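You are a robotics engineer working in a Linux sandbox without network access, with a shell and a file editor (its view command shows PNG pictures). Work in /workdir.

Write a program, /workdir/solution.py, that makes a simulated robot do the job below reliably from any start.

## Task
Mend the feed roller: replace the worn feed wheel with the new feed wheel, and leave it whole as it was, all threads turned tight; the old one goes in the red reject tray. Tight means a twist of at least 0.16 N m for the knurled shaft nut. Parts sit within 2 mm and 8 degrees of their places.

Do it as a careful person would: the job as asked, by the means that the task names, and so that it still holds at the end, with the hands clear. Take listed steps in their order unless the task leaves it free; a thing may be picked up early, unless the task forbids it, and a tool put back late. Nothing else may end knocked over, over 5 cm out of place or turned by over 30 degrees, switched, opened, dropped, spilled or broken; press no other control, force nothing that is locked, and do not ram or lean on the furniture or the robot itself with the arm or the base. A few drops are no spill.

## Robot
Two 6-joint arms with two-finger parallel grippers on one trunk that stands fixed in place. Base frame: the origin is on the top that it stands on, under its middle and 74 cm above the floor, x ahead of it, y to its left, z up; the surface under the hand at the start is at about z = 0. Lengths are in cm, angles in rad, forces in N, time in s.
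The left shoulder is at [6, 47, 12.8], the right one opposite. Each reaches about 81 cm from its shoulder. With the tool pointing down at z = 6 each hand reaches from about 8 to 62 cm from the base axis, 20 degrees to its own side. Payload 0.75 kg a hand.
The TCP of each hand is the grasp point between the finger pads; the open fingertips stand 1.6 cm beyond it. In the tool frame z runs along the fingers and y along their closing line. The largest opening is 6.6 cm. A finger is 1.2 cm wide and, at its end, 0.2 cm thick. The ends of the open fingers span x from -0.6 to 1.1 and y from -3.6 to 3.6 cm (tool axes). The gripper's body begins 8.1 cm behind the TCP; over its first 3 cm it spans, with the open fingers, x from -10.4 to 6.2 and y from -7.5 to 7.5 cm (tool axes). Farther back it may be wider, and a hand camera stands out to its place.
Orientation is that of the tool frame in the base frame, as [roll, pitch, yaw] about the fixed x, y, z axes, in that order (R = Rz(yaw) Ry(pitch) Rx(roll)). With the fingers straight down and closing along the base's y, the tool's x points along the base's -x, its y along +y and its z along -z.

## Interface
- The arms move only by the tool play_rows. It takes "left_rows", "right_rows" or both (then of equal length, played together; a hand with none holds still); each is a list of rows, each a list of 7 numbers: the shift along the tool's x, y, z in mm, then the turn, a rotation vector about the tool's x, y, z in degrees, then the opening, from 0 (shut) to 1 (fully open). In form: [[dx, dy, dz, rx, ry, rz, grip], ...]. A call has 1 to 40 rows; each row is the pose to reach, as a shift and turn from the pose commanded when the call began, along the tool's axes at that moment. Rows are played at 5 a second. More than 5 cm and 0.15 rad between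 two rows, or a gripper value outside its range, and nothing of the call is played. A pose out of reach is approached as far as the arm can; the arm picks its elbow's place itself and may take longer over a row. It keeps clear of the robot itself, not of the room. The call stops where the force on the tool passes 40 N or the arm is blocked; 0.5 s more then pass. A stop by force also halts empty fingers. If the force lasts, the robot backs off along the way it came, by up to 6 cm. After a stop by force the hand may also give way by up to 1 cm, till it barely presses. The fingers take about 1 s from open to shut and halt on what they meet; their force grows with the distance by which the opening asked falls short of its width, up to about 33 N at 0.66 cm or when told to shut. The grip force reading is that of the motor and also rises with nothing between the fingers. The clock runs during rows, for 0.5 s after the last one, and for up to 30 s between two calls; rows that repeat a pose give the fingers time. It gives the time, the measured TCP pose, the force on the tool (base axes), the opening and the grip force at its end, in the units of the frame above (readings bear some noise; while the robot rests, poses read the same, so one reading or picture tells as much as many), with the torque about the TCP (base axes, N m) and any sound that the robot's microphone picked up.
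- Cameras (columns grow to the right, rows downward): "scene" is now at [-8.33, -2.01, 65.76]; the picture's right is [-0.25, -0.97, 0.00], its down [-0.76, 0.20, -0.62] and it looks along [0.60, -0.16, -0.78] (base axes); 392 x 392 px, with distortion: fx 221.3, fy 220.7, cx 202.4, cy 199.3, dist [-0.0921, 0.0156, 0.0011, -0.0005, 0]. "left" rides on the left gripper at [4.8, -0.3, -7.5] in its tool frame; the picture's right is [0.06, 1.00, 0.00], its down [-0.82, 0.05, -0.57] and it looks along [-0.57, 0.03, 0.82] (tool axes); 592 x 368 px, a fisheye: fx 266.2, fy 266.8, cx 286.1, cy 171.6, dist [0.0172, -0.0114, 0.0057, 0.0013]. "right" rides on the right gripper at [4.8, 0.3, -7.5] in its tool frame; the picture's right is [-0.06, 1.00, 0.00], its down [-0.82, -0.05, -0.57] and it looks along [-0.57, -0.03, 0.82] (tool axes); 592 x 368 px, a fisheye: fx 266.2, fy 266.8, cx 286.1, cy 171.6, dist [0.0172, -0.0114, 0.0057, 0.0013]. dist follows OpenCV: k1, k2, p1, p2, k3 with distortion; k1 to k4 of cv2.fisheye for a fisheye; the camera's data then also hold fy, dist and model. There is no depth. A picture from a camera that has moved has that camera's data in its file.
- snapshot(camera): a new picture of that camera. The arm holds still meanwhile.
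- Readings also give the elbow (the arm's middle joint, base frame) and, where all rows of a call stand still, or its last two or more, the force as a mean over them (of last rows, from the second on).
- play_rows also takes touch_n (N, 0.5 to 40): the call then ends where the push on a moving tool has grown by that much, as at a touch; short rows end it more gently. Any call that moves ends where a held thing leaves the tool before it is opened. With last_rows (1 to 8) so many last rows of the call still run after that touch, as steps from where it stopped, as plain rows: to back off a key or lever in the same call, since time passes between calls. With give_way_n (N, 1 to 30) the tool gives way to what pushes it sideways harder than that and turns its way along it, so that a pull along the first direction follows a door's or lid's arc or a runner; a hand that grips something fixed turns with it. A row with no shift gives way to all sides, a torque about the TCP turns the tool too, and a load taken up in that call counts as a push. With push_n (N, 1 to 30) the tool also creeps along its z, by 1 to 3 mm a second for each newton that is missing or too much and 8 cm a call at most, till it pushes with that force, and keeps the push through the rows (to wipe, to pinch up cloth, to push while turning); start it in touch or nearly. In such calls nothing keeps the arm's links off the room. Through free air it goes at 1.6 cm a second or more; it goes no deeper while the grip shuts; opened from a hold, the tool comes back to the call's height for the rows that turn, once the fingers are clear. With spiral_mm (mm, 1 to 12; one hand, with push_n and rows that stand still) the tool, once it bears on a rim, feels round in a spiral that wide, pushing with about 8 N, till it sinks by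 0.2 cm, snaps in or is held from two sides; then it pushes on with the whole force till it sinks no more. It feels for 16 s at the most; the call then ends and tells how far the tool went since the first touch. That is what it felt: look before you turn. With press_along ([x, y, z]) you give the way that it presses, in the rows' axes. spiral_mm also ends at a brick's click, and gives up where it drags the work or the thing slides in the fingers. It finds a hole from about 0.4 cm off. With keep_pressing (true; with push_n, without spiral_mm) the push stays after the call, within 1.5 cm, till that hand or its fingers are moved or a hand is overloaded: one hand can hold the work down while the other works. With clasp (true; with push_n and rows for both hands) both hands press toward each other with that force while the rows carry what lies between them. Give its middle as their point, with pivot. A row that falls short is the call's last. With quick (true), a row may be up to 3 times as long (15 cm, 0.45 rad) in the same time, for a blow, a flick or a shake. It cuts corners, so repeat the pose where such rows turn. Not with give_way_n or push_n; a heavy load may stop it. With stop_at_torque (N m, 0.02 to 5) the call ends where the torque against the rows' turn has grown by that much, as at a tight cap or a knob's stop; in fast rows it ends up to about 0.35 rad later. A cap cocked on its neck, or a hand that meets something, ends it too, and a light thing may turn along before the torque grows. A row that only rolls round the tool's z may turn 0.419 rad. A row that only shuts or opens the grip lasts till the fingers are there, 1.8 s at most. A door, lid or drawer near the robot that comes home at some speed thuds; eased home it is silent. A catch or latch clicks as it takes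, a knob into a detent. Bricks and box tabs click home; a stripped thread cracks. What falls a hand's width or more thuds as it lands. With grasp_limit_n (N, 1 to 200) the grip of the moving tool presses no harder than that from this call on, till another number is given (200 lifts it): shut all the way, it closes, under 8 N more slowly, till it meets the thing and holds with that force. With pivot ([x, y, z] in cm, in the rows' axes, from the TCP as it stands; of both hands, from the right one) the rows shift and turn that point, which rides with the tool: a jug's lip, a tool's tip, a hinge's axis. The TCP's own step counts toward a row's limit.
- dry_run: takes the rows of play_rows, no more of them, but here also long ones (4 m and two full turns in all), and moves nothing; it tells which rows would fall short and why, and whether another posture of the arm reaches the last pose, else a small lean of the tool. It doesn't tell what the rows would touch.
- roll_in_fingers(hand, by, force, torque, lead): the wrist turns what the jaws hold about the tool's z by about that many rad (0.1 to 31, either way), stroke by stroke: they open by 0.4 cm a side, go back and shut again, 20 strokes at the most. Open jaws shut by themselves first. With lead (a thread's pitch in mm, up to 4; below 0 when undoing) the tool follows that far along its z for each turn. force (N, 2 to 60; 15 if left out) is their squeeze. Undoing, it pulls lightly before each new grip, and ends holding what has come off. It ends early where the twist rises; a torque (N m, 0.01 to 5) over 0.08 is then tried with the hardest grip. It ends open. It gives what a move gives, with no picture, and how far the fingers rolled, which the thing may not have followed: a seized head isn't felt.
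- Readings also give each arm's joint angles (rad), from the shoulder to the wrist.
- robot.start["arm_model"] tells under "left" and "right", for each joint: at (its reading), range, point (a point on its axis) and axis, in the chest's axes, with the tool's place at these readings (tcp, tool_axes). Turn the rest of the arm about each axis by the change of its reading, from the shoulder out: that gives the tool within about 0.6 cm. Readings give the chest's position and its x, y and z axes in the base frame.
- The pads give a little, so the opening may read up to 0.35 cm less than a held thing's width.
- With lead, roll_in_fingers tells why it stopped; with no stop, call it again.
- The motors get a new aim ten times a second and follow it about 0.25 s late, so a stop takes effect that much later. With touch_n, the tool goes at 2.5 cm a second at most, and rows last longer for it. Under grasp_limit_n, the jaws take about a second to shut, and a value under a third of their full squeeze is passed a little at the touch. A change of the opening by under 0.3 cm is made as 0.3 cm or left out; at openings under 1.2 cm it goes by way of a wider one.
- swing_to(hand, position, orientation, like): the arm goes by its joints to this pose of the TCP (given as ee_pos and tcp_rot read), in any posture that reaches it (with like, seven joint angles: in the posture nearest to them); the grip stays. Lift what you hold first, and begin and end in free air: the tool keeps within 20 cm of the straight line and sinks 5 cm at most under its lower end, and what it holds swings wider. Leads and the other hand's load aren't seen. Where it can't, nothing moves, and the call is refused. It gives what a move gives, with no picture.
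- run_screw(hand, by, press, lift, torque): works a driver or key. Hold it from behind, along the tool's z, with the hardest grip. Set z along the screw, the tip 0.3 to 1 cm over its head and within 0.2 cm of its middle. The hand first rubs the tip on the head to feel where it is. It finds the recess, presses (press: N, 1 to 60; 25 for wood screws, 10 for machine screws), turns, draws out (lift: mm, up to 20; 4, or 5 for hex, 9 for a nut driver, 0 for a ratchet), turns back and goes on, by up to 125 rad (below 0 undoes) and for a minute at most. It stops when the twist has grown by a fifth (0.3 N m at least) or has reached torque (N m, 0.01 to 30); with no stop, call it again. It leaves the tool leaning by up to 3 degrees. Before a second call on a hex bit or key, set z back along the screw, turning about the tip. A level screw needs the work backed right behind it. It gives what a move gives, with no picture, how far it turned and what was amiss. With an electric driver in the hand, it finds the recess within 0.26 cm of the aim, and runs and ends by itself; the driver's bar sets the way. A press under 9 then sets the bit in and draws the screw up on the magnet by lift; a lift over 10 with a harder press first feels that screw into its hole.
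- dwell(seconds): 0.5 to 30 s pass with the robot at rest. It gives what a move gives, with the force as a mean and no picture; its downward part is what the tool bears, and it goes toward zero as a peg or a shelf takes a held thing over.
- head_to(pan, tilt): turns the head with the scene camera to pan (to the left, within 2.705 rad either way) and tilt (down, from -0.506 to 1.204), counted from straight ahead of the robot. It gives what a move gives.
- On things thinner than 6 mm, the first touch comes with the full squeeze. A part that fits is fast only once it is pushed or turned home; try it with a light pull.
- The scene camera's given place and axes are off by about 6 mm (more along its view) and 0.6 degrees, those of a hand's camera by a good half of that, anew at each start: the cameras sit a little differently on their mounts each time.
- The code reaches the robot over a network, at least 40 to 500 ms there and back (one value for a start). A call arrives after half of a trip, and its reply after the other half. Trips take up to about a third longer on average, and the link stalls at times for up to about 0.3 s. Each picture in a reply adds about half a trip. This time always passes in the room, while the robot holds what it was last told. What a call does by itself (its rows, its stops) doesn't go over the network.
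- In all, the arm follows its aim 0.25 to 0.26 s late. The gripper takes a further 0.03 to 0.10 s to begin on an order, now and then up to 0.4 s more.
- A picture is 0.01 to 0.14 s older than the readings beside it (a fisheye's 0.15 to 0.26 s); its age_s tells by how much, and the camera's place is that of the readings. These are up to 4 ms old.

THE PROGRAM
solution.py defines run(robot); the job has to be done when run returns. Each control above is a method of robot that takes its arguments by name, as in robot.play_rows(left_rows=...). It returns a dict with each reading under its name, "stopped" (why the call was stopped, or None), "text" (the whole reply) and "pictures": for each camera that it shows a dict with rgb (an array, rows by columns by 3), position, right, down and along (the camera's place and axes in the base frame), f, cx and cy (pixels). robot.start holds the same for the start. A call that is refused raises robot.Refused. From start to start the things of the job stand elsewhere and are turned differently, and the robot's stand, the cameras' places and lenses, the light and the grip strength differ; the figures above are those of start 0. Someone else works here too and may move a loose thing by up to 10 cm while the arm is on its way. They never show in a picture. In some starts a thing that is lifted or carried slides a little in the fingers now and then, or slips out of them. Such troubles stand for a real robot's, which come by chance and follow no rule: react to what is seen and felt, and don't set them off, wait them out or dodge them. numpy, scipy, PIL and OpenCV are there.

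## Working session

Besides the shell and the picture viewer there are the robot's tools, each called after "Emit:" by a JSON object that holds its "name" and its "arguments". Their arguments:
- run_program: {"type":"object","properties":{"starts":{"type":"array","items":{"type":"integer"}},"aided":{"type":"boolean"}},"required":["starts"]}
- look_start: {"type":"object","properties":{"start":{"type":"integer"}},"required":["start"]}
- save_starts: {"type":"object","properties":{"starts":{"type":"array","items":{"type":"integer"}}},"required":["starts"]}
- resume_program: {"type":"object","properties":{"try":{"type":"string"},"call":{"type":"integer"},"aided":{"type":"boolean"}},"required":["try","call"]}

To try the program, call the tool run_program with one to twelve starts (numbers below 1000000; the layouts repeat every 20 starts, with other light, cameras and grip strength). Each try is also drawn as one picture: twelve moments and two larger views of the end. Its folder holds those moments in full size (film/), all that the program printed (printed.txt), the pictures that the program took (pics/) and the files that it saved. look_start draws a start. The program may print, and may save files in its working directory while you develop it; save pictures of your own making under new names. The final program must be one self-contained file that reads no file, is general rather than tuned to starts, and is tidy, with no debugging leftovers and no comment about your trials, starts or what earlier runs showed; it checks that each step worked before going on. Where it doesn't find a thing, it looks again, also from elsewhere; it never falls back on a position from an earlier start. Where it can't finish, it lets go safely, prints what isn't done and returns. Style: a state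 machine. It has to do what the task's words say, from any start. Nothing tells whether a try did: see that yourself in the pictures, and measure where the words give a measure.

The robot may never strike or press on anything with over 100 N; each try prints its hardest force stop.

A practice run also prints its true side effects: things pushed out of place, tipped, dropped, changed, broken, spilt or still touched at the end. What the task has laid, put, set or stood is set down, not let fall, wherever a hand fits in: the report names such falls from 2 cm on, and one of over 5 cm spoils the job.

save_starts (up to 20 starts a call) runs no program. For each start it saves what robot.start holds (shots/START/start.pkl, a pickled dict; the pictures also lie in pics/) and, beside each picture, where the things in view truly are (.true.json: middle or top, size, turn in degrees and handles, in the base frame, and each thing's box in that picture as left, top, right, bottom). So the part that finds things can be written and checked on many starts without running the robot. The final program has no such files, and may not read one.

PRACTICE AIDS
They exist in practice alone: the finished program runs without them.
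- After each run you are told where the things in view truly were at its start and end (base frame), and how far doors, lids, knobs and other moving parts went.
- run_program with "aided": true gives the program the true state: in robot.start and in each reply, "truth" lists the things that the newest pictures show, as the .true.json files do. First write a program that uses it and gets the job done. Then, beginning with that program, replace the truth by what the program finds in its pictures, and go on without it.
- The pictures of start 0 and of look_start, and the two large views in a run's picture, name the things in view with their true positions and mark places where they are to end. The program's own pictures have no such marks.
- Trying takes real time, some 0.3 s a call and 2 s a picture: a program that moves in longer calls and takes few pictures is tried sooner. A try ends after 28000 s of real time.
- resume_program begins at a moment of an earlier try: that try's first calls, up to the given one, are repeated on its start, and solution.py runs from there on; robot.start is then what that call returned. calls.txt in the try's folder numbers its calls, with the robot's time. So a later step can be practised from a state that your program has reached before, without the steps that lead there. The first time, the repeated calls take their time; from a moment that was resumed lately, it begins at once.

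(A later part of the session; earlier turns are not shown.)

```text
186 hold feed wheel 0.99 69 [-11.4    3.6    4.19] yaw 4.0 tilt [-0.74  0.72] H [0.09 0.03 1.08] err [ 0.   -0.1  -0.01] yawerr -1.0 ttilt 0
== 186 PUT_ON feed wheel t=420.0 real=473
190 hold feed wheel 0.93 66 [ 0.03 -0.09 21.14] yaw -59.6 tilt [-0.17  0.08] H [0.11 0.03 1.07] err [ 0.03  0.01 -0.06] yawerr -0.6 ttilt 1
190 sight 0.77 87 tip [-0.07  0.05  0.11]
192 step 17.45 part [-0.06  0.06 18.13] yaw -59.9 F [4.4, 4.4, 1.0] Mz -0.04 w 4.83   err [-0.06 -0.04  0.03] yawerr 0.1 ttilt 1
193 step 14.75 part [ 0.02 -0.03 15.33] yaw -59.9 F [0.7, -0.4, 0.7] Mz 0.03 w 4.83   err [ 0.02 -0.03  0.03] yawerr 0.1 ttilt 1
194 seat part [ 0.04 -0.05  9.71] yaw -59.9 F [-3.2, -4.0, 12.0] Mz -0.01 w 4.83   err [ 0.04 -0.05  0.01] yawerr 0.1 ttilt 1
196 hold feed wheel 0.41 29 [ 0.01 -0.03  9.69] yaw -67.9 tilt [0.52 0.36] H [0.11 0.03 1.07] err [ 0.01 -0.03 -0.01] yawerr -7.9 ttilt 0
== 198 CHOOSE feed wheel t=448.6 real=496
== 198 FETCH spacer t=448.6 real=496
198 plan spacer (np.float64(1.7382006122008506), np.float64(1.4654572546521119), np.float64(0.0)) 
202 lying spacer 0.59 39 [  2.53 -16.21   0.81] yaw 80.1 tilt [ 0. -0.]  err [ 0.03 -0.11  0.01] yawerr 0.0 ttilt 0
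Traceback (most recent call last):
  File "solution.py", line 1430, in run
    (EXPERIMENT or Job.run)(job)
    ~~~~~~~~~~~~~~~~~~~~~~~^^^^^
  File "solution.py", line 856, in run
    self.state = self.step()
                 ~~~~~~~~~^^
  File "solution.py", line 1427, in step
    return inner(self)
  File "solution.py", line 860, in step
    return getattr(self, self.state.name.lower())()
           ~~~~~~~~~~~~~~~~~~~~~~~~~~~~~~~~~~~~~~^^
  File "solution.py", line 1272, in fetch
    raise Stuck(f"the {kind.name} could not be gripped")
sol.Stuck: the spacer could not be gripped

start 26: the program ran to its end; ended at 719 s after 342 calls; force stops 0; side effects: none; picture: runs/021_start26/film.png
truly, at the start (base frame, cm): feed wheel middle [39.6, -14.5, 5.6], turned -90.0 degrees; wheel spacer middle [39.6, -14.5, 7.6], turned -90.0 degrees; feed wheel middle [34.6, -3.1, 1.2], turned 138.0 degrees; wheel spacer middle [39.6, -14.5, 11.6], turned -90.0 degrees; feed wheel middle [39.6, -14.5, 13.6], turned -90.0 degrees; ball bearing middle [39.6, -14.5, 15.4], turned -90.0 degrees; chain sprocket middle [39.6, -14.5, 16.8], turned -90.0 degrees; knurled shaft nut middle [39.6, -14.5, 18.3], turned -90.0 degrees; worn feed wheel middle [39.6, -14.5, 9.6], turned -90.0 degrees; red reject tray top [42.2, -29.9, 0.4], turned -166.0 degrees; rail thumb nut middle [28.6, 41.5, 2.7], turned -90.0 degrees; terminal rail middle [34.1, 39.0, 3.1], turned -90.0 degrees; rail thumb nut middle [28.6, 36.5, 2.7], turned -90.0 degrees; housing end plate middle [40.6, 39.0, 3.4], turned -90.0 degrees; housing parts board middle [35.1, 39.0, 1.3], turned -90.0 degrees; cable grommet middle [23.9, 34.0, 2.7], turned -90.0 degrees
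truly, at the end (base frame, cm): feed wheel middle [39.6, -14.5, 5.6], turned -90.0 degrees; wheel spacer middle [39.6, -14.5, 7.6], turned -90.0 degrees; feed wheel middle [39.6, -14.5, 9.6], turned 90.0 degrees; wheel spacer middle [39.6, -14.5, 11.6], turned -76.0 degrees; feed wheel middle [39.6, -14.5, 13.6], turned -90.0 degrees; ball bearing middle [39.6, -14.5, 15.4], turned -75.0 degrees; chain sprocket middle [39.6, -14.5, 16.8], turned -91.0 degrees; knurled shaft nut middle [39.6, -14.5, 18.3], turned 69.0 degrees; worn feed wheel middle [42.0, -29.9, 1.6], turned -9.0 degrees; red reject tray top [42.2, -29.9, 0.4], turned -166.0 degrees; reject tray middle [42.2, -29.9, 1.5], turned -166.0 degrees; feed roller leaflet middle [63.5, -23.1, 13.3], turned -91.0 degrees; rail thumb nut middle [28.6, 41.5, 2.7], turned -90.0 degrees; terminal rail middle [34.1, 39.0, 3.1], turned -90.0 degrees; rail thumb nut middle [28.6, 36.5, 2.7], turned -90.0 degrees; housing end plate middle [40.6, 39.0, 3.4], turned -90.0 degrees
truly, parts that move: housing front flange turns from 0 (shut) to 110 (open) degrees: -0 at the start, -0 to -0 on the way, -0 at the end; housing rear flange turns from 0 (shut) to 110 (open) degrees: -0 at the start, -0 to -0 on the way, -0 at the end
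ilt 1
292 over part [ 0.02  0.05 19.51] yaw -73.5 F [-2.1, -3.0, -2.7] Mz 0.01 w 2.83   err [ 0.02 -0.05  0.01] yawerr 0.0 ttilt 1
293 press part [ 0.05 -0.05 19.04] yaw -73.3 F [1.6, 0.8, 9.3] Mz 0.0 w 2.83   err [ 0.05 -0.05 -0.06] yawerr 0.0 ttilt 0
294 turned 1 part [ 0.05  0.   19.  ] yaw -130.2 F [-2.2, -1.5, 2.6] Mz 0.05 w 2.83   err [0.05 0.   0.  ] yawerr 0.0 ttilt 0
295 turned 2 part [ 0.1   0.02 18.98] yaw 172.4 F [-2.3, -1.6, 1.9] Mz 0.05 w 2.83   err [ 0.1   0.02 -0.02] yawerr 0.0 ttilt 0
296 turned 3 part [ 0.13  0.   18.96] yaw 115.0 F [7.2, 7.7, 2.5] Mz 0.03 w 2.83   err [ 0.13  0.   -0.04] yawerr 0.0 ttilt 0
297 turned 4 part [ 0.12 -0.03 18.92] yaw 57.6 F [7.0, 5.1, 3.0] Mz 0.0 w 2.83   err [ 0.12 -0.03 -0.08] yawerr 0.0 ttilt 0
298 turned 5 part [ 0.09 -0.04 18.88] yaw 0.5 F [3.3, 2.8, -7.9] Mz 0.05 w 2.83   err [ 0.09 -0.04 -0.02] yawerr 0.0 ttilt 0
299 pull [ 0.02  0.01 -0.01] part [ 0.1  -0.05 18.87] yaw 0.0 F [-3.9, -4.9, -7.3] Mz -0.03 w 2.83   err [ 0.1  -0.05 -0.03] yawerr 0.0 ttilt 0
305 stroke 0 None part [ 0.04 -0.11 18.87] yaw 74.0 F [-2.5, -5.6, 0.4] Mz 0.05 w 2.9   err [ 0.04 -0.11  0.07] yawerr 0.0 ttilt 0
310 stroke 1 None part [ 0.04 -0.06 18.79] yaw 74.0 F [5.1, 3.3, 1.0] Mz 0.06 w 2.83   err [ 0.04 -0.06  0.09] yawerr 0.0 ttilt 0
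315 stroke 2 None part [ 0.02 -0.07 18.63] yaw 74.1 F [-2.8, -4.9, 0.3] Mz 0.0 w 2.9   err [ 0.02 -0.07  0.03] yawerr 0.0 ttilt 0
320 stroke 3 None part [ 0.06 -0.05 18.55] yaw 74.1 F [1.6, 2.5, -1.7] Mz 0.05 w 2.83   err [ 0.06 -0.05  0.05] yawerr 0.0 ttilt 0
330 stroke 4 None part [ 0.03 -0.11 18.39] yaw 74.2 F [-0.4, -0.1, 0.4] Mz 0.01 w 2.9   err [ 0.03 -0.11  0.09] yawerr 0.0 ttilt 0
336 stroke 5 stopped in row 12 (right hand): the torque grew by the amount asked; the commanded pose is now the measured one part [ 0.13  0.02 18.35] yaw -121.0 F [0.5, 0.9, 5.6] Mz -0.14 w 2.83 STOP  err [0.13 0.02 0.05] yawerr 0.0 ttilt 0
337 tighten -0.345282861658132 part [ 0.13  0.02 18.35] yaw -122.6 F [2.0, 1.8, 4.9] Mz 0.2 w 2.83   err [0.13 0.02 0.05] yawerr 0.0 ttilt 0
338 tighten -0.2912327825947885 part [ 0.13  0.01 18.35] yaw -125.7 F [-1.1, -0.7, -0.4] Mz 0.21 w 2.83   err [0.13 0.01 0.05] yawerr 0.0 ttilt 0
339 tighten -0.22850191775980422 part [ 0.13  0.01 18.35] yaw -129.3 F [-0.3, -1.5, -0.4] Mz 0.26 w 2.83   err [0.13 0.01 0.05] yawerr 0.0 ttilt 0
340 tighten -0.17100540567203967 part [ 0.13  0.   18.35] yaw -132.6 F [-1.3, -1.6, 0.0] Mz 0.33 w 2.83   err [0.13 0.   0.05] yawerr 0.0 ttilt 0

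start 27: the program ran to its end; ended at 445 s after 223 calls; force stops 0; side effects: none; picture: runs/021_start27/film.png
truly, at the start (base frame, cm): feed wheel middle [39.6, -14.5, 5.6], turned -90.0 degrees; wheel spacer middle [39.6, -14.5, 7.6], turned -90.0 degrees; feed wheel middle [25.4, -8.9, 1.2], turned -48.0 degrees; wheel spacer middle [39.6, -14.5, 11.6], turned -90.0 degrees; feed wheel middle [39.6, -14.5, 13.6], turned -90.0 degrees; ball bearing middle [39.6, -14.5, 15.4], turned -90.0 degrees; chain sprocket middle [39.6, -14.5, 16.8], turned -90.0 degrees; knurled shaft nut middle [39.6, -14.5, 18.3], turned -90.0 degrees; worn feed wheel middle [39.6, -14.5, 9.6], turned -90.0 degrees; red reject tray top [50.6, -0.5, 0.4], turned -90.0 degrees; rail thumb nut middle [28.6, 41.5, 2.7], turned -90.0 degrees; terminal rail middle [34.1, 39.0, 3.1], turned -90.0 degrees; rail thumb nut middle [28.6, 36.5, 2.7], turned -90.0 degrees; housing end plate middle [40.6, 39.0, 3.4], turned -90.0 degrees; cable grommet middle [23.9, 34.0, 2.7], turned -90.0 degrees; housing parts board middle [35.1, 39.0, 1.3], turned -90.0 degrees
truly, at the end (base frame, cm): feed wheel middle [39.6, -14.5, 5.6], turned -90.0 degrees; wheel spacer middle [39.6, -14.5, 7.6], turned -90.0 degrees; feed wheel middle [39.6, -14.5, 9.6], turned -150.0 degrees; wheel spacer middle [39.6, -14.5, 11.6], turned -75.0 degrees; feed wheel middle [13.2, -22.9, 1.2], turned -58.0 degrees; ball bearing middle [29.6, -26.6, 0.6], turned 7.0 degrees; chain sprocket middle [28.2, -19.1, 0.8], turned 17.0 degrees; knurled shaft nut middle [38.2, -26.5, 0.7], turned -90.0 degrees; worn feed wheel middle [47.9, 1.3, 2.9], turned -66.0 degrees; red reject tray top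 [50.6, -0.5, 0.4], turned -90.0 degrees; rail thumb nut middle [28.6, 41.5, 2.7], turned -90.0 degrees; terminal rail middle [34.1, 39.0, 3.1], turned -90.0 degrees; rail thumb nut middle [28.6, 36.5, 2.7], turned -90.0 degrees; housing end plate middle [40.6, 39.0, 3.4], turned -90.0 degrees; cable grommet middle [23.9, 34.0, 2.7], turned -90.0 degrees; housing parts board middle [35.1, 39.0, 1.3], turned -90.0 degrees
truly, parts that move: housing front flange turns from 0 (shut) to 110 (open) degrees: -0 at the start, -0 to -0 on the way, -0 at the end; housing rear flange turns from 0 (shut) to 110 (open) degrees: -0 at the start, -0 to -0 on the way, -0 at the end
[5.7, 5.3, 1.4] Mz -0.02 w 4.8   err [-0.03 -0.01 -0.05] yawerr 0.2 ttilt 0
195 step 14.75 part [-0.04 -0.04 15.47] yaw -120.2 F [3.9, 0.7, 2.5] Mz 0.0 w 4.8   err [-0.04 -0.04 -0.03] yawerr -0.2 ttilt 0
196 seat part [ 0.03 -0.03  9.77] yaw -120.1 F [-2.6, -3.1, 13.8] Mz -0.03 w 4.8   err [ 0.03 -0.03 -0.03] yawerr -0.1 ttilt 0
198 hold feed wheel 0.44 32 [ 0.04 -0.01  9.74] yaw -112.8 tilt [-0.35  0.17] H [0.11 0.   1.  ] err [ 0.04 -0.01 -0.06] yawerr 7.2 ttilt 0
== 200 CHOOSE feed wheel t=404.7 real=482
== 200 FETCH spacer t=404.7 real=482
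200 plan spacer (np.float64(1.8691003061004252), np.float64(0.5136249711463291), np.float64(0.0)) 
203 lying spacer 0.70 44 [-8.45 10.32  0.78] yaw 25.3 tilt [ 0.04 -0.02]  err [-0.05 -0.08 -0.02] yawerr 0.0 ttilt 0
208 hold spacer 1.00 58 [-8.45 10.27  3.69] yaw 25.3 tilt [0.43 0.41] H [ 0.03 -0.    1.23] err [ 0.05 -0.03 -0.11] yawerr 0.0 ttilt 0
== 208 PUT_ON spacer t=416.3 real=491
211 hold spacer 0.86 50 [ 0.14 -0.14 20.75] yaw 14.9 tilt [-0.33  0.05] H [ 0.02 -0.    1.24] err [ 0.04 -0.04 -0.05] yawerr 0.0 ttilt 1
211 sight 0.88 106 tip [-0.03  0.03 -0.03]
213 step 17.45 part [-0.09  0.06 17.82] yaw 14.8 F [5.7, 5.0, 1.5] Mz -0.02 w 2.89   err [ 0.01 -0.04 -0.08] yawerr 0.0 ttilt 1
214 step 14.75 part [-0.02 -0.13 14.84] yaw 14.7 F [0.4, 0.5, 1.7] Mz 0.0 w 2.89   err [ 0.08 -0.03  0.04] yawerr 0.0 ttilt 1
215 seat part [-0.01 -0.11 11.6 ] yaw 14.9 F [1.0, 0.2, 7.1] Mz 0.01 w 2.89   err [-0.01 -0.11  0.  ] yawerr 0.0 ttilt 1
217 hold spacer 0.28 16 [ 0.01 -0.08 11.62] yaw 14.9 tilt [ 0.74 -0.1 ] H [ 0.03 -0.    1.21] err [ 0.01 -0.08  0.02] yawerr 0.0 ttilt 1
== 219 CHOOSE spacer t=438.5 real=510
== 219 FETCH feed wheel t=438.5 real=510
219 plan feed wheel (np.float64(1.8691003061004252), np.float64(0.5766841644143504), np.float64(0.0)) 
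223 lying feed wheel 0.00 0 [-18.8   -3.06   1.12] yaw 30.5 tilt [ 0. -0.]  err [ 7.6   5.34 -0.08] yawerr -1.5 ttilt 0
Traceback (most recent call last):
  File "solution.py", line 1430, in run
    (EXPERIMENT or Job.run)(job)
    ~~~~~~~~~~~~~~~~~~~~~~~^^^^^
  File "solution.py", line 856, in run
    self.state = self.step()
                 ~~~~~~~~~^^
  File "solution.py", line 1427, in step
    return inner(self)
  File "solution.py", line 860, in step
    return getattr(self, self.state.name.lower())()
           ~~~~~~~~~~~~~~~~~~~~~~~~~~~~~~~~~~~~~~^^
  File "solution.py", line 1266, in fetch
    raise Stuck(f"the {kind.name} is gone")
sol.Stuck: the feed wheel is gone

start 28: the program ran to its end; ended at 652 s after 350 calls; force stops 0; side effects: none; picture: runs/021_start28/film.png
truly, at the start (base frame, cm): feed wheel middle [39.6, -14.5, 5.6], turned -90.0 degrees; wheel spacer middle [39.6, -14.5, 7.6], turned -90.0 degrees; feed wheel middle [43.1, -3.5, 1.2], turned 111.0 degrees; wheel spacer middle [39.6, -14.5, 11.6], turned -90.0 degrees; feed wheel middle [39.6, -14.5, 13.6], turned -90.0 degrees; ball bearing middle [39.6, -14.5, 15.4], turned -90.0 degrees; chain sprocket middle [39.6, -14.5, 16.8], turned -90.0 degrees; knurled shaft nut middle [39.6, -14.5, 18.3], turned -90.0 degrees; worn feed wheel middle [39.6, -14.5, 9.6], turned -90.0 degrees; red reject tray top [44.9, -28.3, 0.4], turned -63.0 degrees; rail thumb nut middle [28.6, 41.5, 2.7], turned -90.0 degrees; terminal rail middle [34.1, 39.0, 3.1], turned -90.0 degrees; rail thumb nut middle [28.6, 36.5, 2.7], turned -90.0 degrees; housing end plate middle [40.6, 39.0, 3.4], turned -90.0 degrees; cable grommet middle [23.9, 34.0, 2.7], turned -90.0 degrees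; housing parts board middle [35.1, 39.0, 1.3], turned -90.0 degrees
truly, at the end (base frame, cm): feed wheel middle [39.6, -14.5, 5.6], turned -90.0 degrees; wheel spacer middle [39.6, -14.5, 7.6], turned -90.0 degrees; feed wheel middle [39.6, -14.5, 9.6], turned 90.0 degrees; wheel spacer middle [39.6, -14.4, 11.6], turned -75.0 degrees; feed wheel middle [39.6, -14.5, 13.6], turned -90.0 degrees; ball bearing middle [39.6, -14.5, 15.4], turned -83.0 degrees; chain sprocket middle [39.6, -14.5, 16.8], turned -92.0 degrees; knurled shaft nut middle [39.6, -14.5, 18.3], turned 62.0 degrees; worn feed wheel middle [45.0, -28.0, 1.6], turned -93.0 degrees; red reject tray top [44.9, -28.3, 0.4], turned -63.0 degrees; reject tray middle [44.9, -28.3, 1.5], turned -63.0 degrees; rail thumb nut middle [28.6, 41.5, 2.7], turned -90.0 degrees; terminal rail middle [34.1, 39.0, 3.1], turned -90.0 degrees; rail thumb nut middle [28.6, 36.5, 2.7], turned -90.0 degrees; housing end plate middle [40.6, 39.0, 3.4], turned -90.0 degrees; cable grommet middle [23.9, 34.0, 2.7], turned -90.0 degrees
truly, parts that move: housing front flange turns from 0 (shut) to 110 (open) degrees: -0 at the start, -0 to -0 on the way, -0 at the end; housing rear flange turns from 0 (shut) to 110 (open) degrees: -0 at the start, -0 to -0 on the way, -0 at the end
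[-3.8, -4.2, 2.5] Mz 0.03 w 2.83   err [ 0.05 -0.06 -0.02] yawerr 0.0 ttilt 0
305 turned 2 part [ 0.08 -0.05 18.96] yaw 172.8 F [-5.3, -4.3, 1.2] Mz 0.04 w 2.83   err [ 0.08 -0.05 -0.04] yawerr 0.0 ttilt 0
306 turned 3 part [ 0.09 -0.07 18.92] yaw 115.1 F [4.1, 4.7, -1.0] Mz 0.03 w 2.83   err [ 0.09 -0.07 -0.08] yawerr 0.0 ttilt 0
307 turned 4 part [ 0.08 -0.1  18.9 ] yaw 58.0 F [3.9, 2.9, -4.3] Mz 0.02 w 2.83   err [ 0.08 -0.1  -0.1 ] yawerr 0.0 ttilt 0
308 turned 5 part [ 0.07 -0.11 18.87] yaw 0.7 F [3.5, 2.2, -0.9] Mz 0.08 w 2.83   err [ 0.07 -0.11 -0.03] yawerr 0.0 ttilt 0
309 pull [0.01 0.02 0.02] part [ 0.07 -0.11 18.89] yaw 0.5 F [-4.6, -8.1, -8.9] Mz 0.05 w 2.83   err [ 0.07 -0.11 -0.01] yawerr 0.0 ttilt 0
316 stroke 0 None part [-0.05 -0.15 18.86] yaw 74.2 F [-3.7, -3.1, 0.0] Mz 0.04 w 2.9   err [-0.05 -0.15  0.06] yawerr 0.0 ttilt 0
321 stroke 1 None part [-0.03 -0.13 18.76] yaw 74.4 F [3.8, 2.8, -0.1] Mz 0.04 w 2.83   err [-0.03 -0.13  0.06] yawerr 0.0 ttilt 0
326 stroke 2 None part [-0.04 -0.15 18.63] yaw 74.0 F [-0.7, -1.0, 3.1] Mz 0.04 w 2.9   err [-0.04 -0.15  0.03] yawerr 0.0 ttilt 0
331 stroke 3 None part [-0.02 -0.09 18.55] yaw 73.8 F [1.8, 1.0, -0.9] Mz 0.06 w 2.83   err [-0.02 -0.09  0.05] yawerr 0.0 ttilt 0
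337 stroke 4 None part [-0.05 -0.15 18.41] yaw 74.4 F [3.6, 2.4, 0.5] Mz 0.03 w 2.9   err [-0.05 -0.15  0.11] yawerr 0.0 ttilt 0
342 stroke 5 stopped in row 13 (right hand): the torque grew by the amount asked; the commanded pose is now the measured one part [ 0.18 -0.01 18.35] yaw -126.4 F [-0.8, 0.0, -0.5] Mz -0.23 w 2.83 STOP  err [ 0.18 -0.01  0.05] yawerr 0.0 ttilt 0
343 tighten -0.32500041676216546 part [ 0.18 -0.01 18.35] yaw -127.2 F [2.6, 1.1, 3.1] Mz 0.24 w 2.83   err [ 0.18 -0.01  0.05] yawerr 0.0 ttilt 0
344 tighten -0.2621925344176276 part [ 0.19 -0.02 18.35] yaw -130.8 F [2.0, 1.6, 1.5] Mz 0.29 w 2.83   err [ 0.19 -0.02  0.05] yawerr 0.0 ttilt 0
345 tighten -0.20968347686980093 part [ 0.19 -0.03 18.35] yaw -133.8 F [1.4, 0.9, 1.4] Mz 0.29 w 2.83   err [ 0.19 -0.03  0.05] yawerr 0.0 ttilt 0
346 tighten -0.15190222091142302 part [ 0.19 -0.04 18.34] yaw -137.1 F [1.1, 1.1, 2.5] Mz 0.3 w 2.83   err [ 0.19 -0.04  0.04] yawerr 0.0 ttilt 0
347 tighten -0.09311394075565646 part [ 0.19 -0.04 18.34] yaw -140.5 F [1.6, 1.9, 3.6] Mz 0.3 w 2.83   err [ 0.19 -0.04  0.04] yawerr 0.0 ttilt 0
348 tighten -0.0388979327339918 part [ 0.2  -0.05 18.34] yaw -143.6 F [1.8, 0.6, 2.8] Mz 0.5 w 2.83   err [ 0.2  -0.05  0.04] yawerr 0.0 ttilt 0

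start 29: the program ran to its end; ended at 369 s after 176 calls; force stops 0; side effects: none; picture: runs/021_start29/film.png
truly, at the start (base frame, cm): feed wheel middle [34.6, -19.5, 5.6], turned -90.0 degrees; wheel spacer middle [34.6, -19.5, 7.6], turned -90.0 degrees; feed wheel middle [17.1, -36.1, 1.2], turned -115.0 degrees; wheel spacer middle [34.6, -19.5, 11.6], turned -90.0 degrees; feed wheel middle [34.6, -19.5, 13.6], turned -90.0 degrees; chain sprocket middle [34.6, -19.5, 16.8], turned -90.0 degrees; knurled shaft nut middle [34.6, -19.5, 18.3], turned -90.0 degrees; worn feed wheel middle [34.6, -19.5, 9.6], turned -90.0 degrees; red reject tray top [45.6, -5.5, 0.4], turned -90.0 degrees; housing end plate middle [35.6, 34.0, 3.4], turned -90.0 degrees; rail thumb nut middle [23.6, 36.5, 2.7], turned -90.0 degrees; terminal rail middle [29.1, 34.0, 3.1], turned -90.0 degrees; housing end plate middle [41.1, 34.0, 3.4], turned -90.0 degrees; housing parts board middle [30.1, 34.0, 1.3], turned -90.0 degrees; rail thumb nut middle [23.6, 31.5, 2.7], turned -90.0 degrees; cable grommet middle [18.9, 29.0, 2.7], turned -90.0 degrees
truly, at the end (base frame, cm): feed wheel middle [34.6, -19.5, 5.6], turned -90.0 degrees; wheel spacer middle [34.6, -19.5, 7.6], turned -90.0 degrees; feed wheel middle [17.1, -36.1, 1.2], turned -115.0 degrees; wheel spacer middle [16.7, -16.9, 0.8], turned -23.0 degrees; feed wheel middle [24.3, -12.4, 1.2], turned -31.0 degrees; ball bearing middle [22.8, -22.8, 0.6], turned 22.0 degrees; chain sprocket middle [31.3, -7.8, 0.8], turned -7.0 degrees; knurled shaft nut middle [28.9, -30.4, 0.7], turned -99.0 degrees; worn feed wheel middle [45.8, -5.8, 1.6], turned -90.0 degrees; red reject tray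 top [45.6, -5.4, 0.4], turned -90.0 degrees; reject tray middle [45.6, -5.4, 1.5], turned -90.0 degrees; housing rear flange middle [35.1, 12.5, 1.7], turned to -0.0 degrees (shut 0.0, open 110.0); housing blank middle [28.1, 12.5, 1.9], turned -90.0 degrees; housing front flange middle [21.1, 12.5, 1.7], turned to -0.0 degrees (shut 0.0, open 110.0); housing end plate middle [35.6, 34.0, 3.4], turned -90.0 degrees; rail thumb nut middle [23.6, 36.5, 2.7], turned -90.0 degrees
truly, parts that move: housing rear flange turns from 0 (shut) to 110 (open) degrees: -0 at the start, -0 to -0 on the way, -0 at the end; housing front flange turns from 0 (shut) to 110 (open) degrees: -0 at the start, -0 to -0 on the way, -0 at the end
4] yawerr 0.0 ttilt 0
151 set [ 0.03  0.17 -0.04] part [-17.89   2.61   0.76] yaw 67.1 F [-2.0, -3.0, 19.8] Mz -0.01 w 2.87   err [ 0.01  0.01 -0.04] yawerr 0.0 ttilt 0
156 lying spacer 0.60 39 [-17.81   2.6    0.79] yaw 67.1 tilt [ 0.02 -0.  ]  err [ 0.09  0.   -0.01] yawerr 0.0 ttilt 0
== 156 CHOOSE spacer t=327.9 real=416
== 156 TAKE_OFF worn feed wheel t=327.9 real=416
163 hold worn feed wheel 0.63 17 [0.02 0.02 9.54] yaw 0.0 tilt [-0.02  0.87] H [-0.03  0.02  1.34] err [ 0.02  0.02 -0.06] yawerr 0.0 ttilt 0
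== 164 DISCARD worn feed wheel t=347.7 real=430
164 plan tray (np.float64(0.6502419590427219), array([[-0.96, -0.1 ,  0.27, 45.  ],
       [-0.1 ,  0.99,  0.03, -6.55],
       [-0.28,  0.  , -0.96,  3.51],
       [ 0.  ,  0.  ,  0.  ,  1.  ]])) part [ 0.02 -0.01 20.51] yaw -0.3 F [-0.3, -0.3, -3.4] Mz -0.01 w 4.87   err [ 0.02 -0.01  0.01] yawerr 0.0 ttilt 0
168 lying reject tray 0.64 32 [11.11 13.97  1.27] yaw -0.1 tilt [0.   0.06]  err [ 0.11 -0.03 -0.23] yawerr 0.0 ttilt 0
171 set [ 0.05 -0.07 -0.07] part [10.87 13.73  2.16] yaw 2.2 F [-1.9, -1.8, 7.9] Mz 0.01 w 4.87   err [ 0.07 -0.07 -0.04] yawerr 0.0 ttilt 15
176 lying worn feed wheel 1.00 31 [11.25 13.73  1.62] yaw 0.7 tilt [-0.02  0.03]  err [0.05 0.03 0.02] yawerr 0.0 ttilt 0
176 tray [array([[ 1.  ,  0.  ,  0.  , 45.82],
       [-0.  ,  1.  ,  0.  , -6.58],
       [ 0.  ,  0.  ,  1.  ,  1.62],
       [ 0.  ,  0.  ,  0.  ,  1.  ]])] 
== 176 CHOOSE worn feed wheel t=368.9 real=450
== 176 FETCH feed wheel t=368.9 real=450
176 plan feed wheel (np.float64(-3.7094498469497874), np.float64(1.0424171343013462), np.float64(0.0)) 
Traceback (most recent call last):
  File "solution.py", line 1430, in run
    (EXPERIMENT or Job.run)(job)
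    ~~~~~~~~~~~~~~~~~~~~~~~^^^^^
  File "solution.py", line 856, in run
    self.state = self.step()
                 ~~~~~~~~~^^
  File "solution.py", line 1427, in step
    return inner(self)
  File "solution.py", line 860, in step
    return getattr(self, self.state.name.lower())()
           ~~~~~~~~~~~~~~~~~~~~~~~~~~~~~~~~~~~~~~^^
  File "solution.py", line 1261, in fetch
    yaw, lean = self.plan_grasp(kind, part.place, self.surroundings().without(part.place, disc(kind.radius + 1)))
                ~~~~~~~~~~~~~~~^^^^^^^^^^^^^^^^^^^^^^^^^^^^^^^^^^^^^^^^^^^^^^^^^^^^^^^^^^^^^^^^^^^^^^^^^^^^^^^^^^
  File "solution.py", line 1009, in plan_grasp
    raise Stuck(f"the hand has no room to take the {kind.name}")
sol.Stuck: the hand has no room to take the feed wheel

start 30: the program ran to its end; ended at 686 s after 356 calls; force stops 0; side effects: none; picture: runs/021_start30/film.png
truly, at the start (base frame, cm): feed wheel middle [39.6, -14.5, 5.6], turned -90.0 degrees; wheel spacer middle [39.6, -14.5, 7.6], turned -90.0 degrees; feed wheel middle [37.2, -24.0, 1.2], turned -42.0 degrees; wheel spacer middle [39.6, -14.5, 11.6], turned -90.0 degrees; feed wheel middle [39.6, -14.5, 13.6], turned -90.0 degrees; ball bearing middle [39.6, -14.5, 15.4], turned -90.0 degrees; chain sprocket middle [39.6, -14.5, 16.8], turned -90.0 degrees; knurled shaft nut middle [39.6, -14.5, 18.3], turned -90.0 degrees; worn feed wheel middle [39.6, -14.5, 9.6], turned -90.0 degrees; red reject tray top [50.6, -0.5, 0.4], turned -90.0 degrees; rail thumb nut middle [28.6, 41.5, 2.7], turned -90.0 degrees; terminal rail middle [34.1, 39.0, 3.1], turned -90.0 degrees; rail thumb nut middle [28.6, 36.5, 2.7], turned -90.0 degrees; housing end plate middle [40.6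, 39.0, 3.4], turned -90.0 degrees; cable grommet middle [23.9, 34.0, 2.7], turned -90.0 degrees; housing parts board middle [35.1, 39.0, 1.3], turned -90.0 degrees
truly, at the end (base frame, cm): feed wheel middle [39.6, -14.5, 5.6], turned -90.0 degrees; wheel spacer middle [39.6, -14.5, 7.6], turned -90.0 degrees; feed wheel middle [39.6, -14.5, 9.6], turned 90.0 degrees; wheel spacer middle [39.6, -14.4, 11.6], turned -74.0 degrees; feed wheel middle [39.6, -14.5, 13.6], turned -90.0 degrees; ball bearing middle [39.6, -14.5, 15.4], turned -73.0 degrees; chain sprocket middle [39.6, -14.5, 16.8], turned -92.0 degrees; knurled shaft nut middle [39.6, -14.5, 18.3], turned 71.0 degrees; worn feed wheel middle [49.3, 0.9, 1.6], turned -44.0 degrees; red reject tray top [50.5, -0.4, 0.4], turned -90.0 degrees; reject tray middle [50.5, -0.4, 1.5], turned -90.0 degrees; rail thumb nut middle [28.6, 41.5, 2.7], turned -90.0 degrees; terminal rail middle [34.1, 39.0, 3.1], turned -90.0 degrees; rail thumb nut middle [28.6, 36.5, 2.7], turned -90.0 degrees; housing end plate middle [40.6, 39.0, 3.4], turned -90.0 degrees; cable grommet middle [23.9, 34.0, 2.7], turned -90.0 degrees
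truly, parts that move: housing front flange turns from 0 (shut) to 110 (open) degrees: -0 at the start, -0 to -0 on the way, -0 at the end; housing rear flange turns from 0 (shut) to 110 (open) degrees: -0 at the start, -0 to -0 on the way, -0 at the end
ut t=570.3 real=606
303 hold nut 0.79 33 [ 0.2  -0.01 20.6 ] yaw -73.3 tilt [ 0.14 -0.16] H [-0.   -0.01  1.22] err [ 0.   -0.01 -0.1 ] yawerr 0.0 ttilt 1
308 over part [ 0.01 -0.01 19.55] yaw -72.9 F [0.1, -0.8, -1.7] Mz 0.04 w 2.81   err [ 0.01  0.09 -0.05] yawerr 0.0 ttilt 1
309 press part [-0.01  0.06 19.01] yaw -72.9 F [6.8, 5.5, 3.5] Mz 0.05 w 2.81   err [-0.01  0.06 -0.09] yawerr 0.0 ttilt 0
310 turned 1 part [ 0.01  0.09 18.97] yaw -129.8 F [-0.7, 0.2, 7.4] Mz 0.03 w 2.81   err [ 0.01  0.09 -0.03] yawerr 0.0 ttilt 0
311 turned 2 part [ 0.04  0.08 18.92] yaw 172.5 F [-1.6, -1.4, 3.3] Mz 0.04 w 2.81   err [ 0.04  0.08 -0.08] yawerr 0.0 ttilt 0
312 turned 3 part [ 0.06  0.04 18.9 ] yaw 115.3 F [6.1, 6.8, 1.1] Mz 0.02 w 2.81   err [ 0.06  0.04 -0.1 ] yawerr 0.0 ttilt 0
313 turned 4 part [ 0.03  0.03 18.9 ] yaw 57.9 F [4.9, 5.0, 2.0] Mz 0.06 w 2.81   err [ 0.03  0.03 -0.1 ] yawerr 0.0 ttilt 0
314 turned 5 part [-0.    0.03 18.87] yaw 0.7 F [4.0, 4.4, 2.5] Mz 0.02 w 2.81   err [-0.    0.03 -0.03] yawerr 0.0 ttilt 0
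315 pull [0.01 0.01 0.01] part [-0.01  0.03 18.88] yaw 0.5 F [-5.5, -3.7, -6.3] Mz 0.0 w 2.81   err [-0.01  0.03 -0.02] yawerr 0.0 ttilt 0
323 stroke 0 None part [ 0.06  0.02 18.88] yaw 74.2 F [3.5, 2.9, 0.2] Mz 0.04 w 2.9   err [0.06 0.02 0.08] yawerr 0.0 ttilt 0
328 stroke 1 None part [ 0.07 -0.01 18.75] yaw 73.6 F [-0.6, -3.0, 0.2] Mz 0.03 w 2.81   err [ 0.07 -0.01  0.05] yawerr 0.0 ttilt 0
334 stroke 2 None part [ 0.06  0.03 18.62] yaw 73.9 F [2.7, 1.3, -0.6] Mz 0.05 w 2.9   err [0.06 0.03 0.02] yawerr 0.0 ttilt 0
339 stroke 3 None part [ 0.08  0.02 18.51] yaw 74.0 F [2.7, 2.8, 1.1] Mz 0.05 w 2.81   err [0.08 0.02 0.01] yawerr 0.0 ttilt 0
344 stroke 4 None part [ 0.05  0.03 18.38] yaw 74.1 F [-4.9, -5.1, 0.0] Mz 0.03 w 2.9   err [0.05 0.03 0.08] yawerr 0.0 ttilt 0
351 stroke 5 stopped in row 13 (right hand): the torque grew by the amount asked; the commanded pose is now the measured one part [-0.03  0.1  18.33] yaw -122.9 F [2.0, 0.9, 3.7] Mz -0.26 w 2.81 STOP  err [-0.03  0.1   0.03] yawerr 0.0 ttilt 0
352 tighten -0.31436871658817667 part [-0.02  0.1  18.33] yaw -123.8 F [1.6, 1.8, 4.9] Mz 0.22 w 2.81   err [-0.02  0.1   0.03] yawerr 0.0 ttilt 0
353 tighten -0.2525650448667958 part [-0.03  0.1  18.34] yaw -127.2 F [-1.4, -1.6, 0.3] Mz 0.25 w 2.81   err [-0.03  0.1   0.04] yawerr 0.0 ttilt 0
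354 tighten -0.19290921434230285 part [-0.02  0.1  18.33] yaw -130.7 F [0.0, -0.5, -0.3] Mz 0.35 w 2.81   err [-0.02  0.1   0.03] yawerr 0.0 ttilt 0

start 31: the program ran to its end; ended at 616 s after 267 calls; force stops 0; side effects: none; picture: runs/021_start31/film.png
truly, at the start (base frame, cm): feed wheel middle [39.6, -14.5, 5.6], turned -90.0 degrees; wheel spacer middle [39.6, -14.5, 7.6], turned -90.0 degrees; feed wheel middle [45.2, -23.6, 1.2], turned 14.0 degrees; wheel spacer middle [39.6, -14.5, 11.6], turned -90.0 degrees; feed wheel middle [39.6, -14.5, 13.6], turned -90.0 degrees; ball bearing middle [39.6, -14.5, 15.4], turned -90.0 degrees; chain sprocket middle [39.6, -14.5, 16.8], turned -90.0 degrees; knurled shaft nut middle [39.6, -14.5, 18.3], turned -90.0 degrees; worn feed wheel middle [39.6, -14.5, 9.6], turned -90.0 degrees; red reject tray top [50.6, -0.5, 0.4], turned -90.0 degrees; rail thumb nut middle [28.6, 41.5, 2.7], turned -90.0 degrees; terminal rail middle [34.1, 39.0, 3.1], turned -90.0 degrees; rail thumb nut middle [28.6, 36.5, 2.7], turned -90.0 degrees; housing end plate middle [40.6, 39.0, 3.4], turned -90.0 degrees; cable grommet middle [23.9, 34.0, 2.7], turned -90.0 degrees; housing parts board middle [35.1, 39.0, 1.3], turned -90.0 degrees
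truly, at the end (base frame, cm): feed wheel middle [39.6, -14.5, 5.6], turned -90.0 degrees; wheel spacer middle [39.6, -14.5, 7.6], turned -90.0 degrees; feed wheel middle [39.6, -14.5, 9.6], turned 150.0 degrees; wheel spacer middle [39.7, -14.5, 11.6], turned -76.0 degrees; feed wheel middle [39.6, -14.5, 13.6], turned -30.0 degrees; ball bearing middle [44.1, -27.6, 0.6], turned -119.0 degrees; chain sprocket middle [28.9, -20.6, 0.8], turned 15.0 degrees; knurled shaft nut middle [28.9, -8.8, 0.7], turned -92.0 degrees; worn feed wheel middle [51.3, -0.3, 1.6], turned -85.0 degrees; red reject tray top [50.6, -0.5, 0.4], turned -90.0 degrees; reject tray middle [50.6, -0.5, 1.5], turned -90.0 degrees; feed roller leaflet middle [65.5, -39.3, 13.3], turned -88.0 degrees; rail thumb nut middle [28.6, 41.5, 2.7], turned -90.0 degrees; terminal rail middle [34.1, 39.0, 3.1], turned -90.0 degrees; rail thumb nut middle [28.6, 36.5, 2.7], turned -90.0 degrees; housing end plate middle [40.6, 39.0, 3.4], turned -90.0 degrees
truly, parts that move: housing front flange turns from 0 (shut) to 110 (open) degrees: -0 at the start, -0 to -0 on the way, -0 at the end; housing rear flange turns from 0 (shut) to 110 (open) degrees: -0 at the start, -0 to -0 on the way, -0 at the end
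0.02 -0.08 -0.06] yawerr 0.0 ttilt 1
226 step 14.75 part [ 0.03  0.02 14.95] yaw 14.5 F [0.7, 1.5, 1.6] Mz -0.01 w 2.87   err [ 0.03  0.02 -0.05] yawerr 0.0 ttilt 0
227 seat part [ 0.06  0.01 11.58] yaw 14.6 F [0.8, -0.4, 13.6] Mz 0.02 w 2.87   err [ 0.06  0.01 -0.02] yawerr 0.0 ttilt 0
229 hold spacer 0.47 28 [ 0.05  0.04 11.57] yaw 14.8 tilt [1.03 0.67] H [0.06 0.   1.2 ] err [ 0.05  0.04 -0.03] yawerr 0.0 ttilt 0
== 231 CHOOSE spacer t=547.1 real=567
== 231 FETCH feed wheel t=547.1 real=567
231 plan feed wheel (np.float64(1.9345501530502127), np.float64(1.3614829697275954), np.float64(0.0)) 
234 lying feed wheel 0.95 75 [-16.62  -0.1    1.18] yaw 89.4 tilt [-0.08  0.07]  err [-0.02  0.1  -0.02] yawerr 0.4 ttilt 0
244 hold feed wheel 0.81 56 [-16.6   -0.1    4.29] yaw 89.1 tilt [-0.05 -0.24] H [0.06 0.   1.15] err [ 0.1   0.1  -0.01] yawerr 0.1 ttilt 0
== 244 PUT_ON feed wheel t=569.2 real=580
248 hold feed wheel 0.86 61 [-0.04 -0.21 21.67] yaw 59.6 tilt [-0.46 -0.09] H [0.07 0.01 1.13] err [ 0.06 -0.01 -0.03] yawerr -0.4 ttilt 1
248 sight 0.70 74 tip [ 0.   -0.    0.04]
250 step 17.45 part [ 0.1  -0.08 18.16] yaw 59.8 F [5.2, 5.3, 1.0] Mz -0.01 w 4.77   err [-0.    0.02 -0.04] yawerr -0.2 ttilt 0
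251 step 14.75 part [ 0.02  0.02 15.36] yaw 60.3 F [0.6, 0.8, 2.1] Mz 0.01 w 4.77   err [ 0.02  0.02 -0.04] yawerr 0.3 ttilt 0
252 seat part [-0.01 -0.03 13.6 ] yaw 60.2 F [1.1, 0.7, 14.3] Mz -0.02 w 4.77   err [-0.01 -0.03 -0.  ] yawerr 0.2 ttilt 0
254 hold feed wheel 0.51 36 [ 0.07  0.05 13.51] yaw 61.1 tilt [-0.18  0.18] H [0.05 0.   1.16] err [ 0.07  0.05 -0.09] yawerr 1.1 ttilt 0
== 256 CHOOSE feed wheel t=595.4 real=601
== 256 FETCH bearing t=595.4 real=601
256 plan bearing (np.float64(1.803650459150638), np.float64(-0.18351565176522888), np.float64(0.0)) 
260 lying bearing 0.93 78 [ -3.29 -12.13   0.58] yaw -30.2 tilt [-0.02 -0.04]  err [-0.09  0.07 -0.02] yawerr 0.0 ttilt 0
Traceback (most recent call last):
  File "solution.py", line 1430, in run
    (EXPERIMENT or Job.run)(job)
    ~~~~~~~~~~~~~~~~~~~~~~~^^^^^
  File "solution.py", line 856, in run
    self.state = self.step()
                 ~~~~~~~~~^^
  File "solution.py", line 1427, in step
    return inner(self)
  File "solution.py", line 860, in step
    return getattr(self, self.state.name.lower())()
           ~~~~~~~~~~~~~~~~~~~~~~~~~~~~~~~~~~~~~~^^
  File "solution.py", line 1272, in fetch
    raise Stuck(f"the {kind.name} could not be gripped")
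sol.Stuck: the bearing could not be gripped

start 33: the program ran to its end; ended at 623 s after 332 calls; force stops 0; side effects: none; picture: runs/021_start33/film.png
truly, at the start (base frame, cm): feed wheel middle [39.6, -14.5, 5.6], turned -90.0 degrees; wheel spacer middle [39.6, -14.5, 7.6], turned -90.0 degrees; feed wheel middle [50.7, -14.1, 1.2], turned 126.0 degrees; wheel spacer middle [39.6, -14.5, 11.6], turned -90.0 degrees; feed wheel middle [39.6, -14.5, 13.6], turned -90.0 degrees; ball bearing middle [39.6, -14.5, 15.4], turned -90.0 degrees; chain sprocket middle [39.6, -14.5, 16.8], turned -90.0 degrees; knurled shaft nut middle [39.6, -14.5, 18.3], turned -90.0 degrees; worn feed wheel middle [39.6, -14.5, 9.6], turned -90.0 degrees; red reject tray top [50.6, -0.5, 0.4], turned -90.0 degrees; rail thumb nut middle [28.6, 41.5, 2.7], turned -90.0 degrees; terminal rail middle [34.1, 39.0, 3.1], turned -90.0 degrees; rail thumb nut middle [28.6, 36.5, 2.7], turned -90.0 degrees; housing end plate middle [40.6, 39.0, 3.4], turned -90.0 degrees; cable grommet middle [23.9, 34.0, 2.7], turned -90.0 degrees; housing parts board middle [35.1, 39.0, 1.3], turned -90.0 degrees
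truly, at the end (base frame, cm): feed wheel middle [39.6, -14.5, 5.6], turned -90.0 degrees; wheel spacer middle [39.6, -14.5, 7.6], turned -90.0 degrees; feed wheel middle [39.6, -14.5, 9.6], turned 30.0 degrees; wheel spacer middle [39.6, -14.6, 11.6], turned -75.0 degrees; feed wheel middle [39.6, -14.5, 13.6], turned -91.0 degrees; ball bearing middle [39.6, -14.5, 15.4], turned -90.0 degrees; chain sprocket middle [39.6, -14.5, 16.8], turned -91.0 degrees; knurled shaft nut middle [39.6, -14.5, 18.3], turned 67.0 degrees; worn feed wheel middle [51.0, 0.1, 1.6], turned -63.0 degrees; red reject tray top [50.6, -0.5, 0.4], turned -90.0 degrees; reject tray middle [50.6, -0.5, 1.5], turned -90.0 degrees; rail thumb nut middle [28.6, 41.5, 2.7], turned -90.0 degrees; terminal rail middle [34.1, 39.0, 3.1], turned -90.0 degrees; housing end plate middle [40.6, 39.0, 3.4], turned -90.0 degrees; rail thumb nut middle [28.6, 36.5, 2.7], turned -90.0 degrees; feed roller leaflet middle [67.9, -25.5, 13.3], turned -89.0 degrees
truly, parts that move: housing front flange turns from 0 (shut) to 110 (open) degrees: -0 at the start, -0 to -0 on the way, -0 at the end; housing rear flange turns from 0 (shut) to 110 (open) degrees: -0 at the start, -0 to -0 on the way, -0 at the end
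 4
288 over part [-0.03 -0.04 19.48] yaw -72.8 F [4.5, 4.7, 0.5] Mz 0.0 w 2.82   err [-0.03 -0.04 -0.02] yawerr 0.0 ttilt 4
289 press part [-0.05  0.04 18.99] yaw -72.9 F [2.6, 2.4, 8.4] Mz 0.01 w 2.82   err [-0.05  0.04 -0.11] yawerr 0.0 ttilt 0
290 turned 1 part [-0.06  0.06 18.96] yaw -129.8 F [-4.1, -2.8, 0.3] Mz 0.05 w 2.82   err [-0.06  0.06 -0.04] yawerr 0.0 ttilt 0
291 turned 2 part [-0.02  0.09 18.93] yaw 173.0 F [-2.4, -1.2, 4.2] Mz 0.03 w 2.82   err [-0.02  0.09 -0.07] yawerr 0.0 ttilt 0
292 turned 3 part [ 0.01  0.07 18.91] yaw 115.7 F [6.8, 8.0, 1.3] Mz 0.06 w 2.82   err [ 0.01  0.07 -0.09] yawerr 0.0 ttilt 0
293 turned 4 part [ 0.01  0.04 18.88] yaw 58.3 F [8.2, 7.4, 3.1] Mz -0.01 w 2.82   err [ 0.01  0.04 -0.12] yawerr 0.0 ttilt 0
294 turned 5 part [-0.01  0.01 18.86] yaw 0.8 F [5.5, 3.9, -2.3] Mz 0.03 w 2.82   err [-0.01  0.01 -0.04] yawerr 0.0 ttilt 0
295 pull [ 0.01  0.01 -0.  ] part [-0.01  0.01 18.85] yaw 0.7 F [-4.3, -4.4, -6.4] Mz -0.02 w 2.82   err [-0.01  0.01 -0.05] yawerr 0.0 ttilt 0
301 stroke 0 None part [ 0.04  0.07 18.86] yaw 74.0 F [0.0, 0.5, 0.2] Mz 0.04 w 2.91   err [0.04 0.07 0.06] yawerr 0.0 ttilt 0
306 stroke 1 None part [ 0.01  0.07 18.8 ] yaw 74.3 F [5.0, 6.5, -4.1] Mz 0.06 w 2.82   err [0.01 0.07 0.1 ] yawerr 0.0 ttilt 0
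311 stroke 2 None part [ 0.04  0.04 18.64] yaw 74.1 F [-2.5, -3.3, 0.1] Mz 0.05 w 2.91   err [0.04 0.04 0.04] yawerr 0.0 ttilt 0
316 stroke 3 None part [ 0.03  0.06 18.53] yaw 73.9 F [3.9, 3.8, -1.0] Mz 0.01 w 2.82   err [0.03 0.06 0.03] yawerr 0.0 ttilt 0
321 stroke 4 None part [ 0.04  0.05 18.38] yaw 74.2 F [1.3, -0.1, 3.9] Mz 0.02 w 2.91   err [0.04 0.05 0.08] yawerr 0.0 ttilt 0
326 stroke 5 stopped in row 13 (right hand): the torque grew by the amount asked; the commanded pose is now the measured one part [-0.08  0.04 18.31] yaw -124.7 F [-1.3, -0.7, 0.7] Mz -0.2 w 2.82 STOP  err [-0.08  0.04  0.01] yawerr 0.0 ttilt 0
327 tighten -0.3314001638665885 part [-0.08  0.04 18.31] yaw -125.7 F [1.3, 2.0, 5.1] Mz 0.2 w 2.82   err [-0.08  0.04  0.01] yawerr 0.0 ttilt 0
328 tighten -0.27367367507274887 part [-0.09  0.05 18.31] yaw -129.0 F [1.8, 1.7, 4.1] Mz 0.25 w 2.82   err [-0.09  0.05  0.01] yawerr 0.0 ttilt 0
329 tighten -0.21877682477587443 part [-0.09  0.05 18.31] yaw -132.2 F [0.1, -1.0, -0.2] Mz 0.3 w 2.82   err [-0.09  0.05  0.01] yawerr 0.0 ttilt 0
330 tighten -0.16160362701706077 part [-0.08  0.05 18.31] yaw -135.4 F [-1.0, -1.7, -1.0] Mz 0.38 w 2.82   err [-0.08  0.05  0.01] yawerr 0.0 ttilt 0
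```

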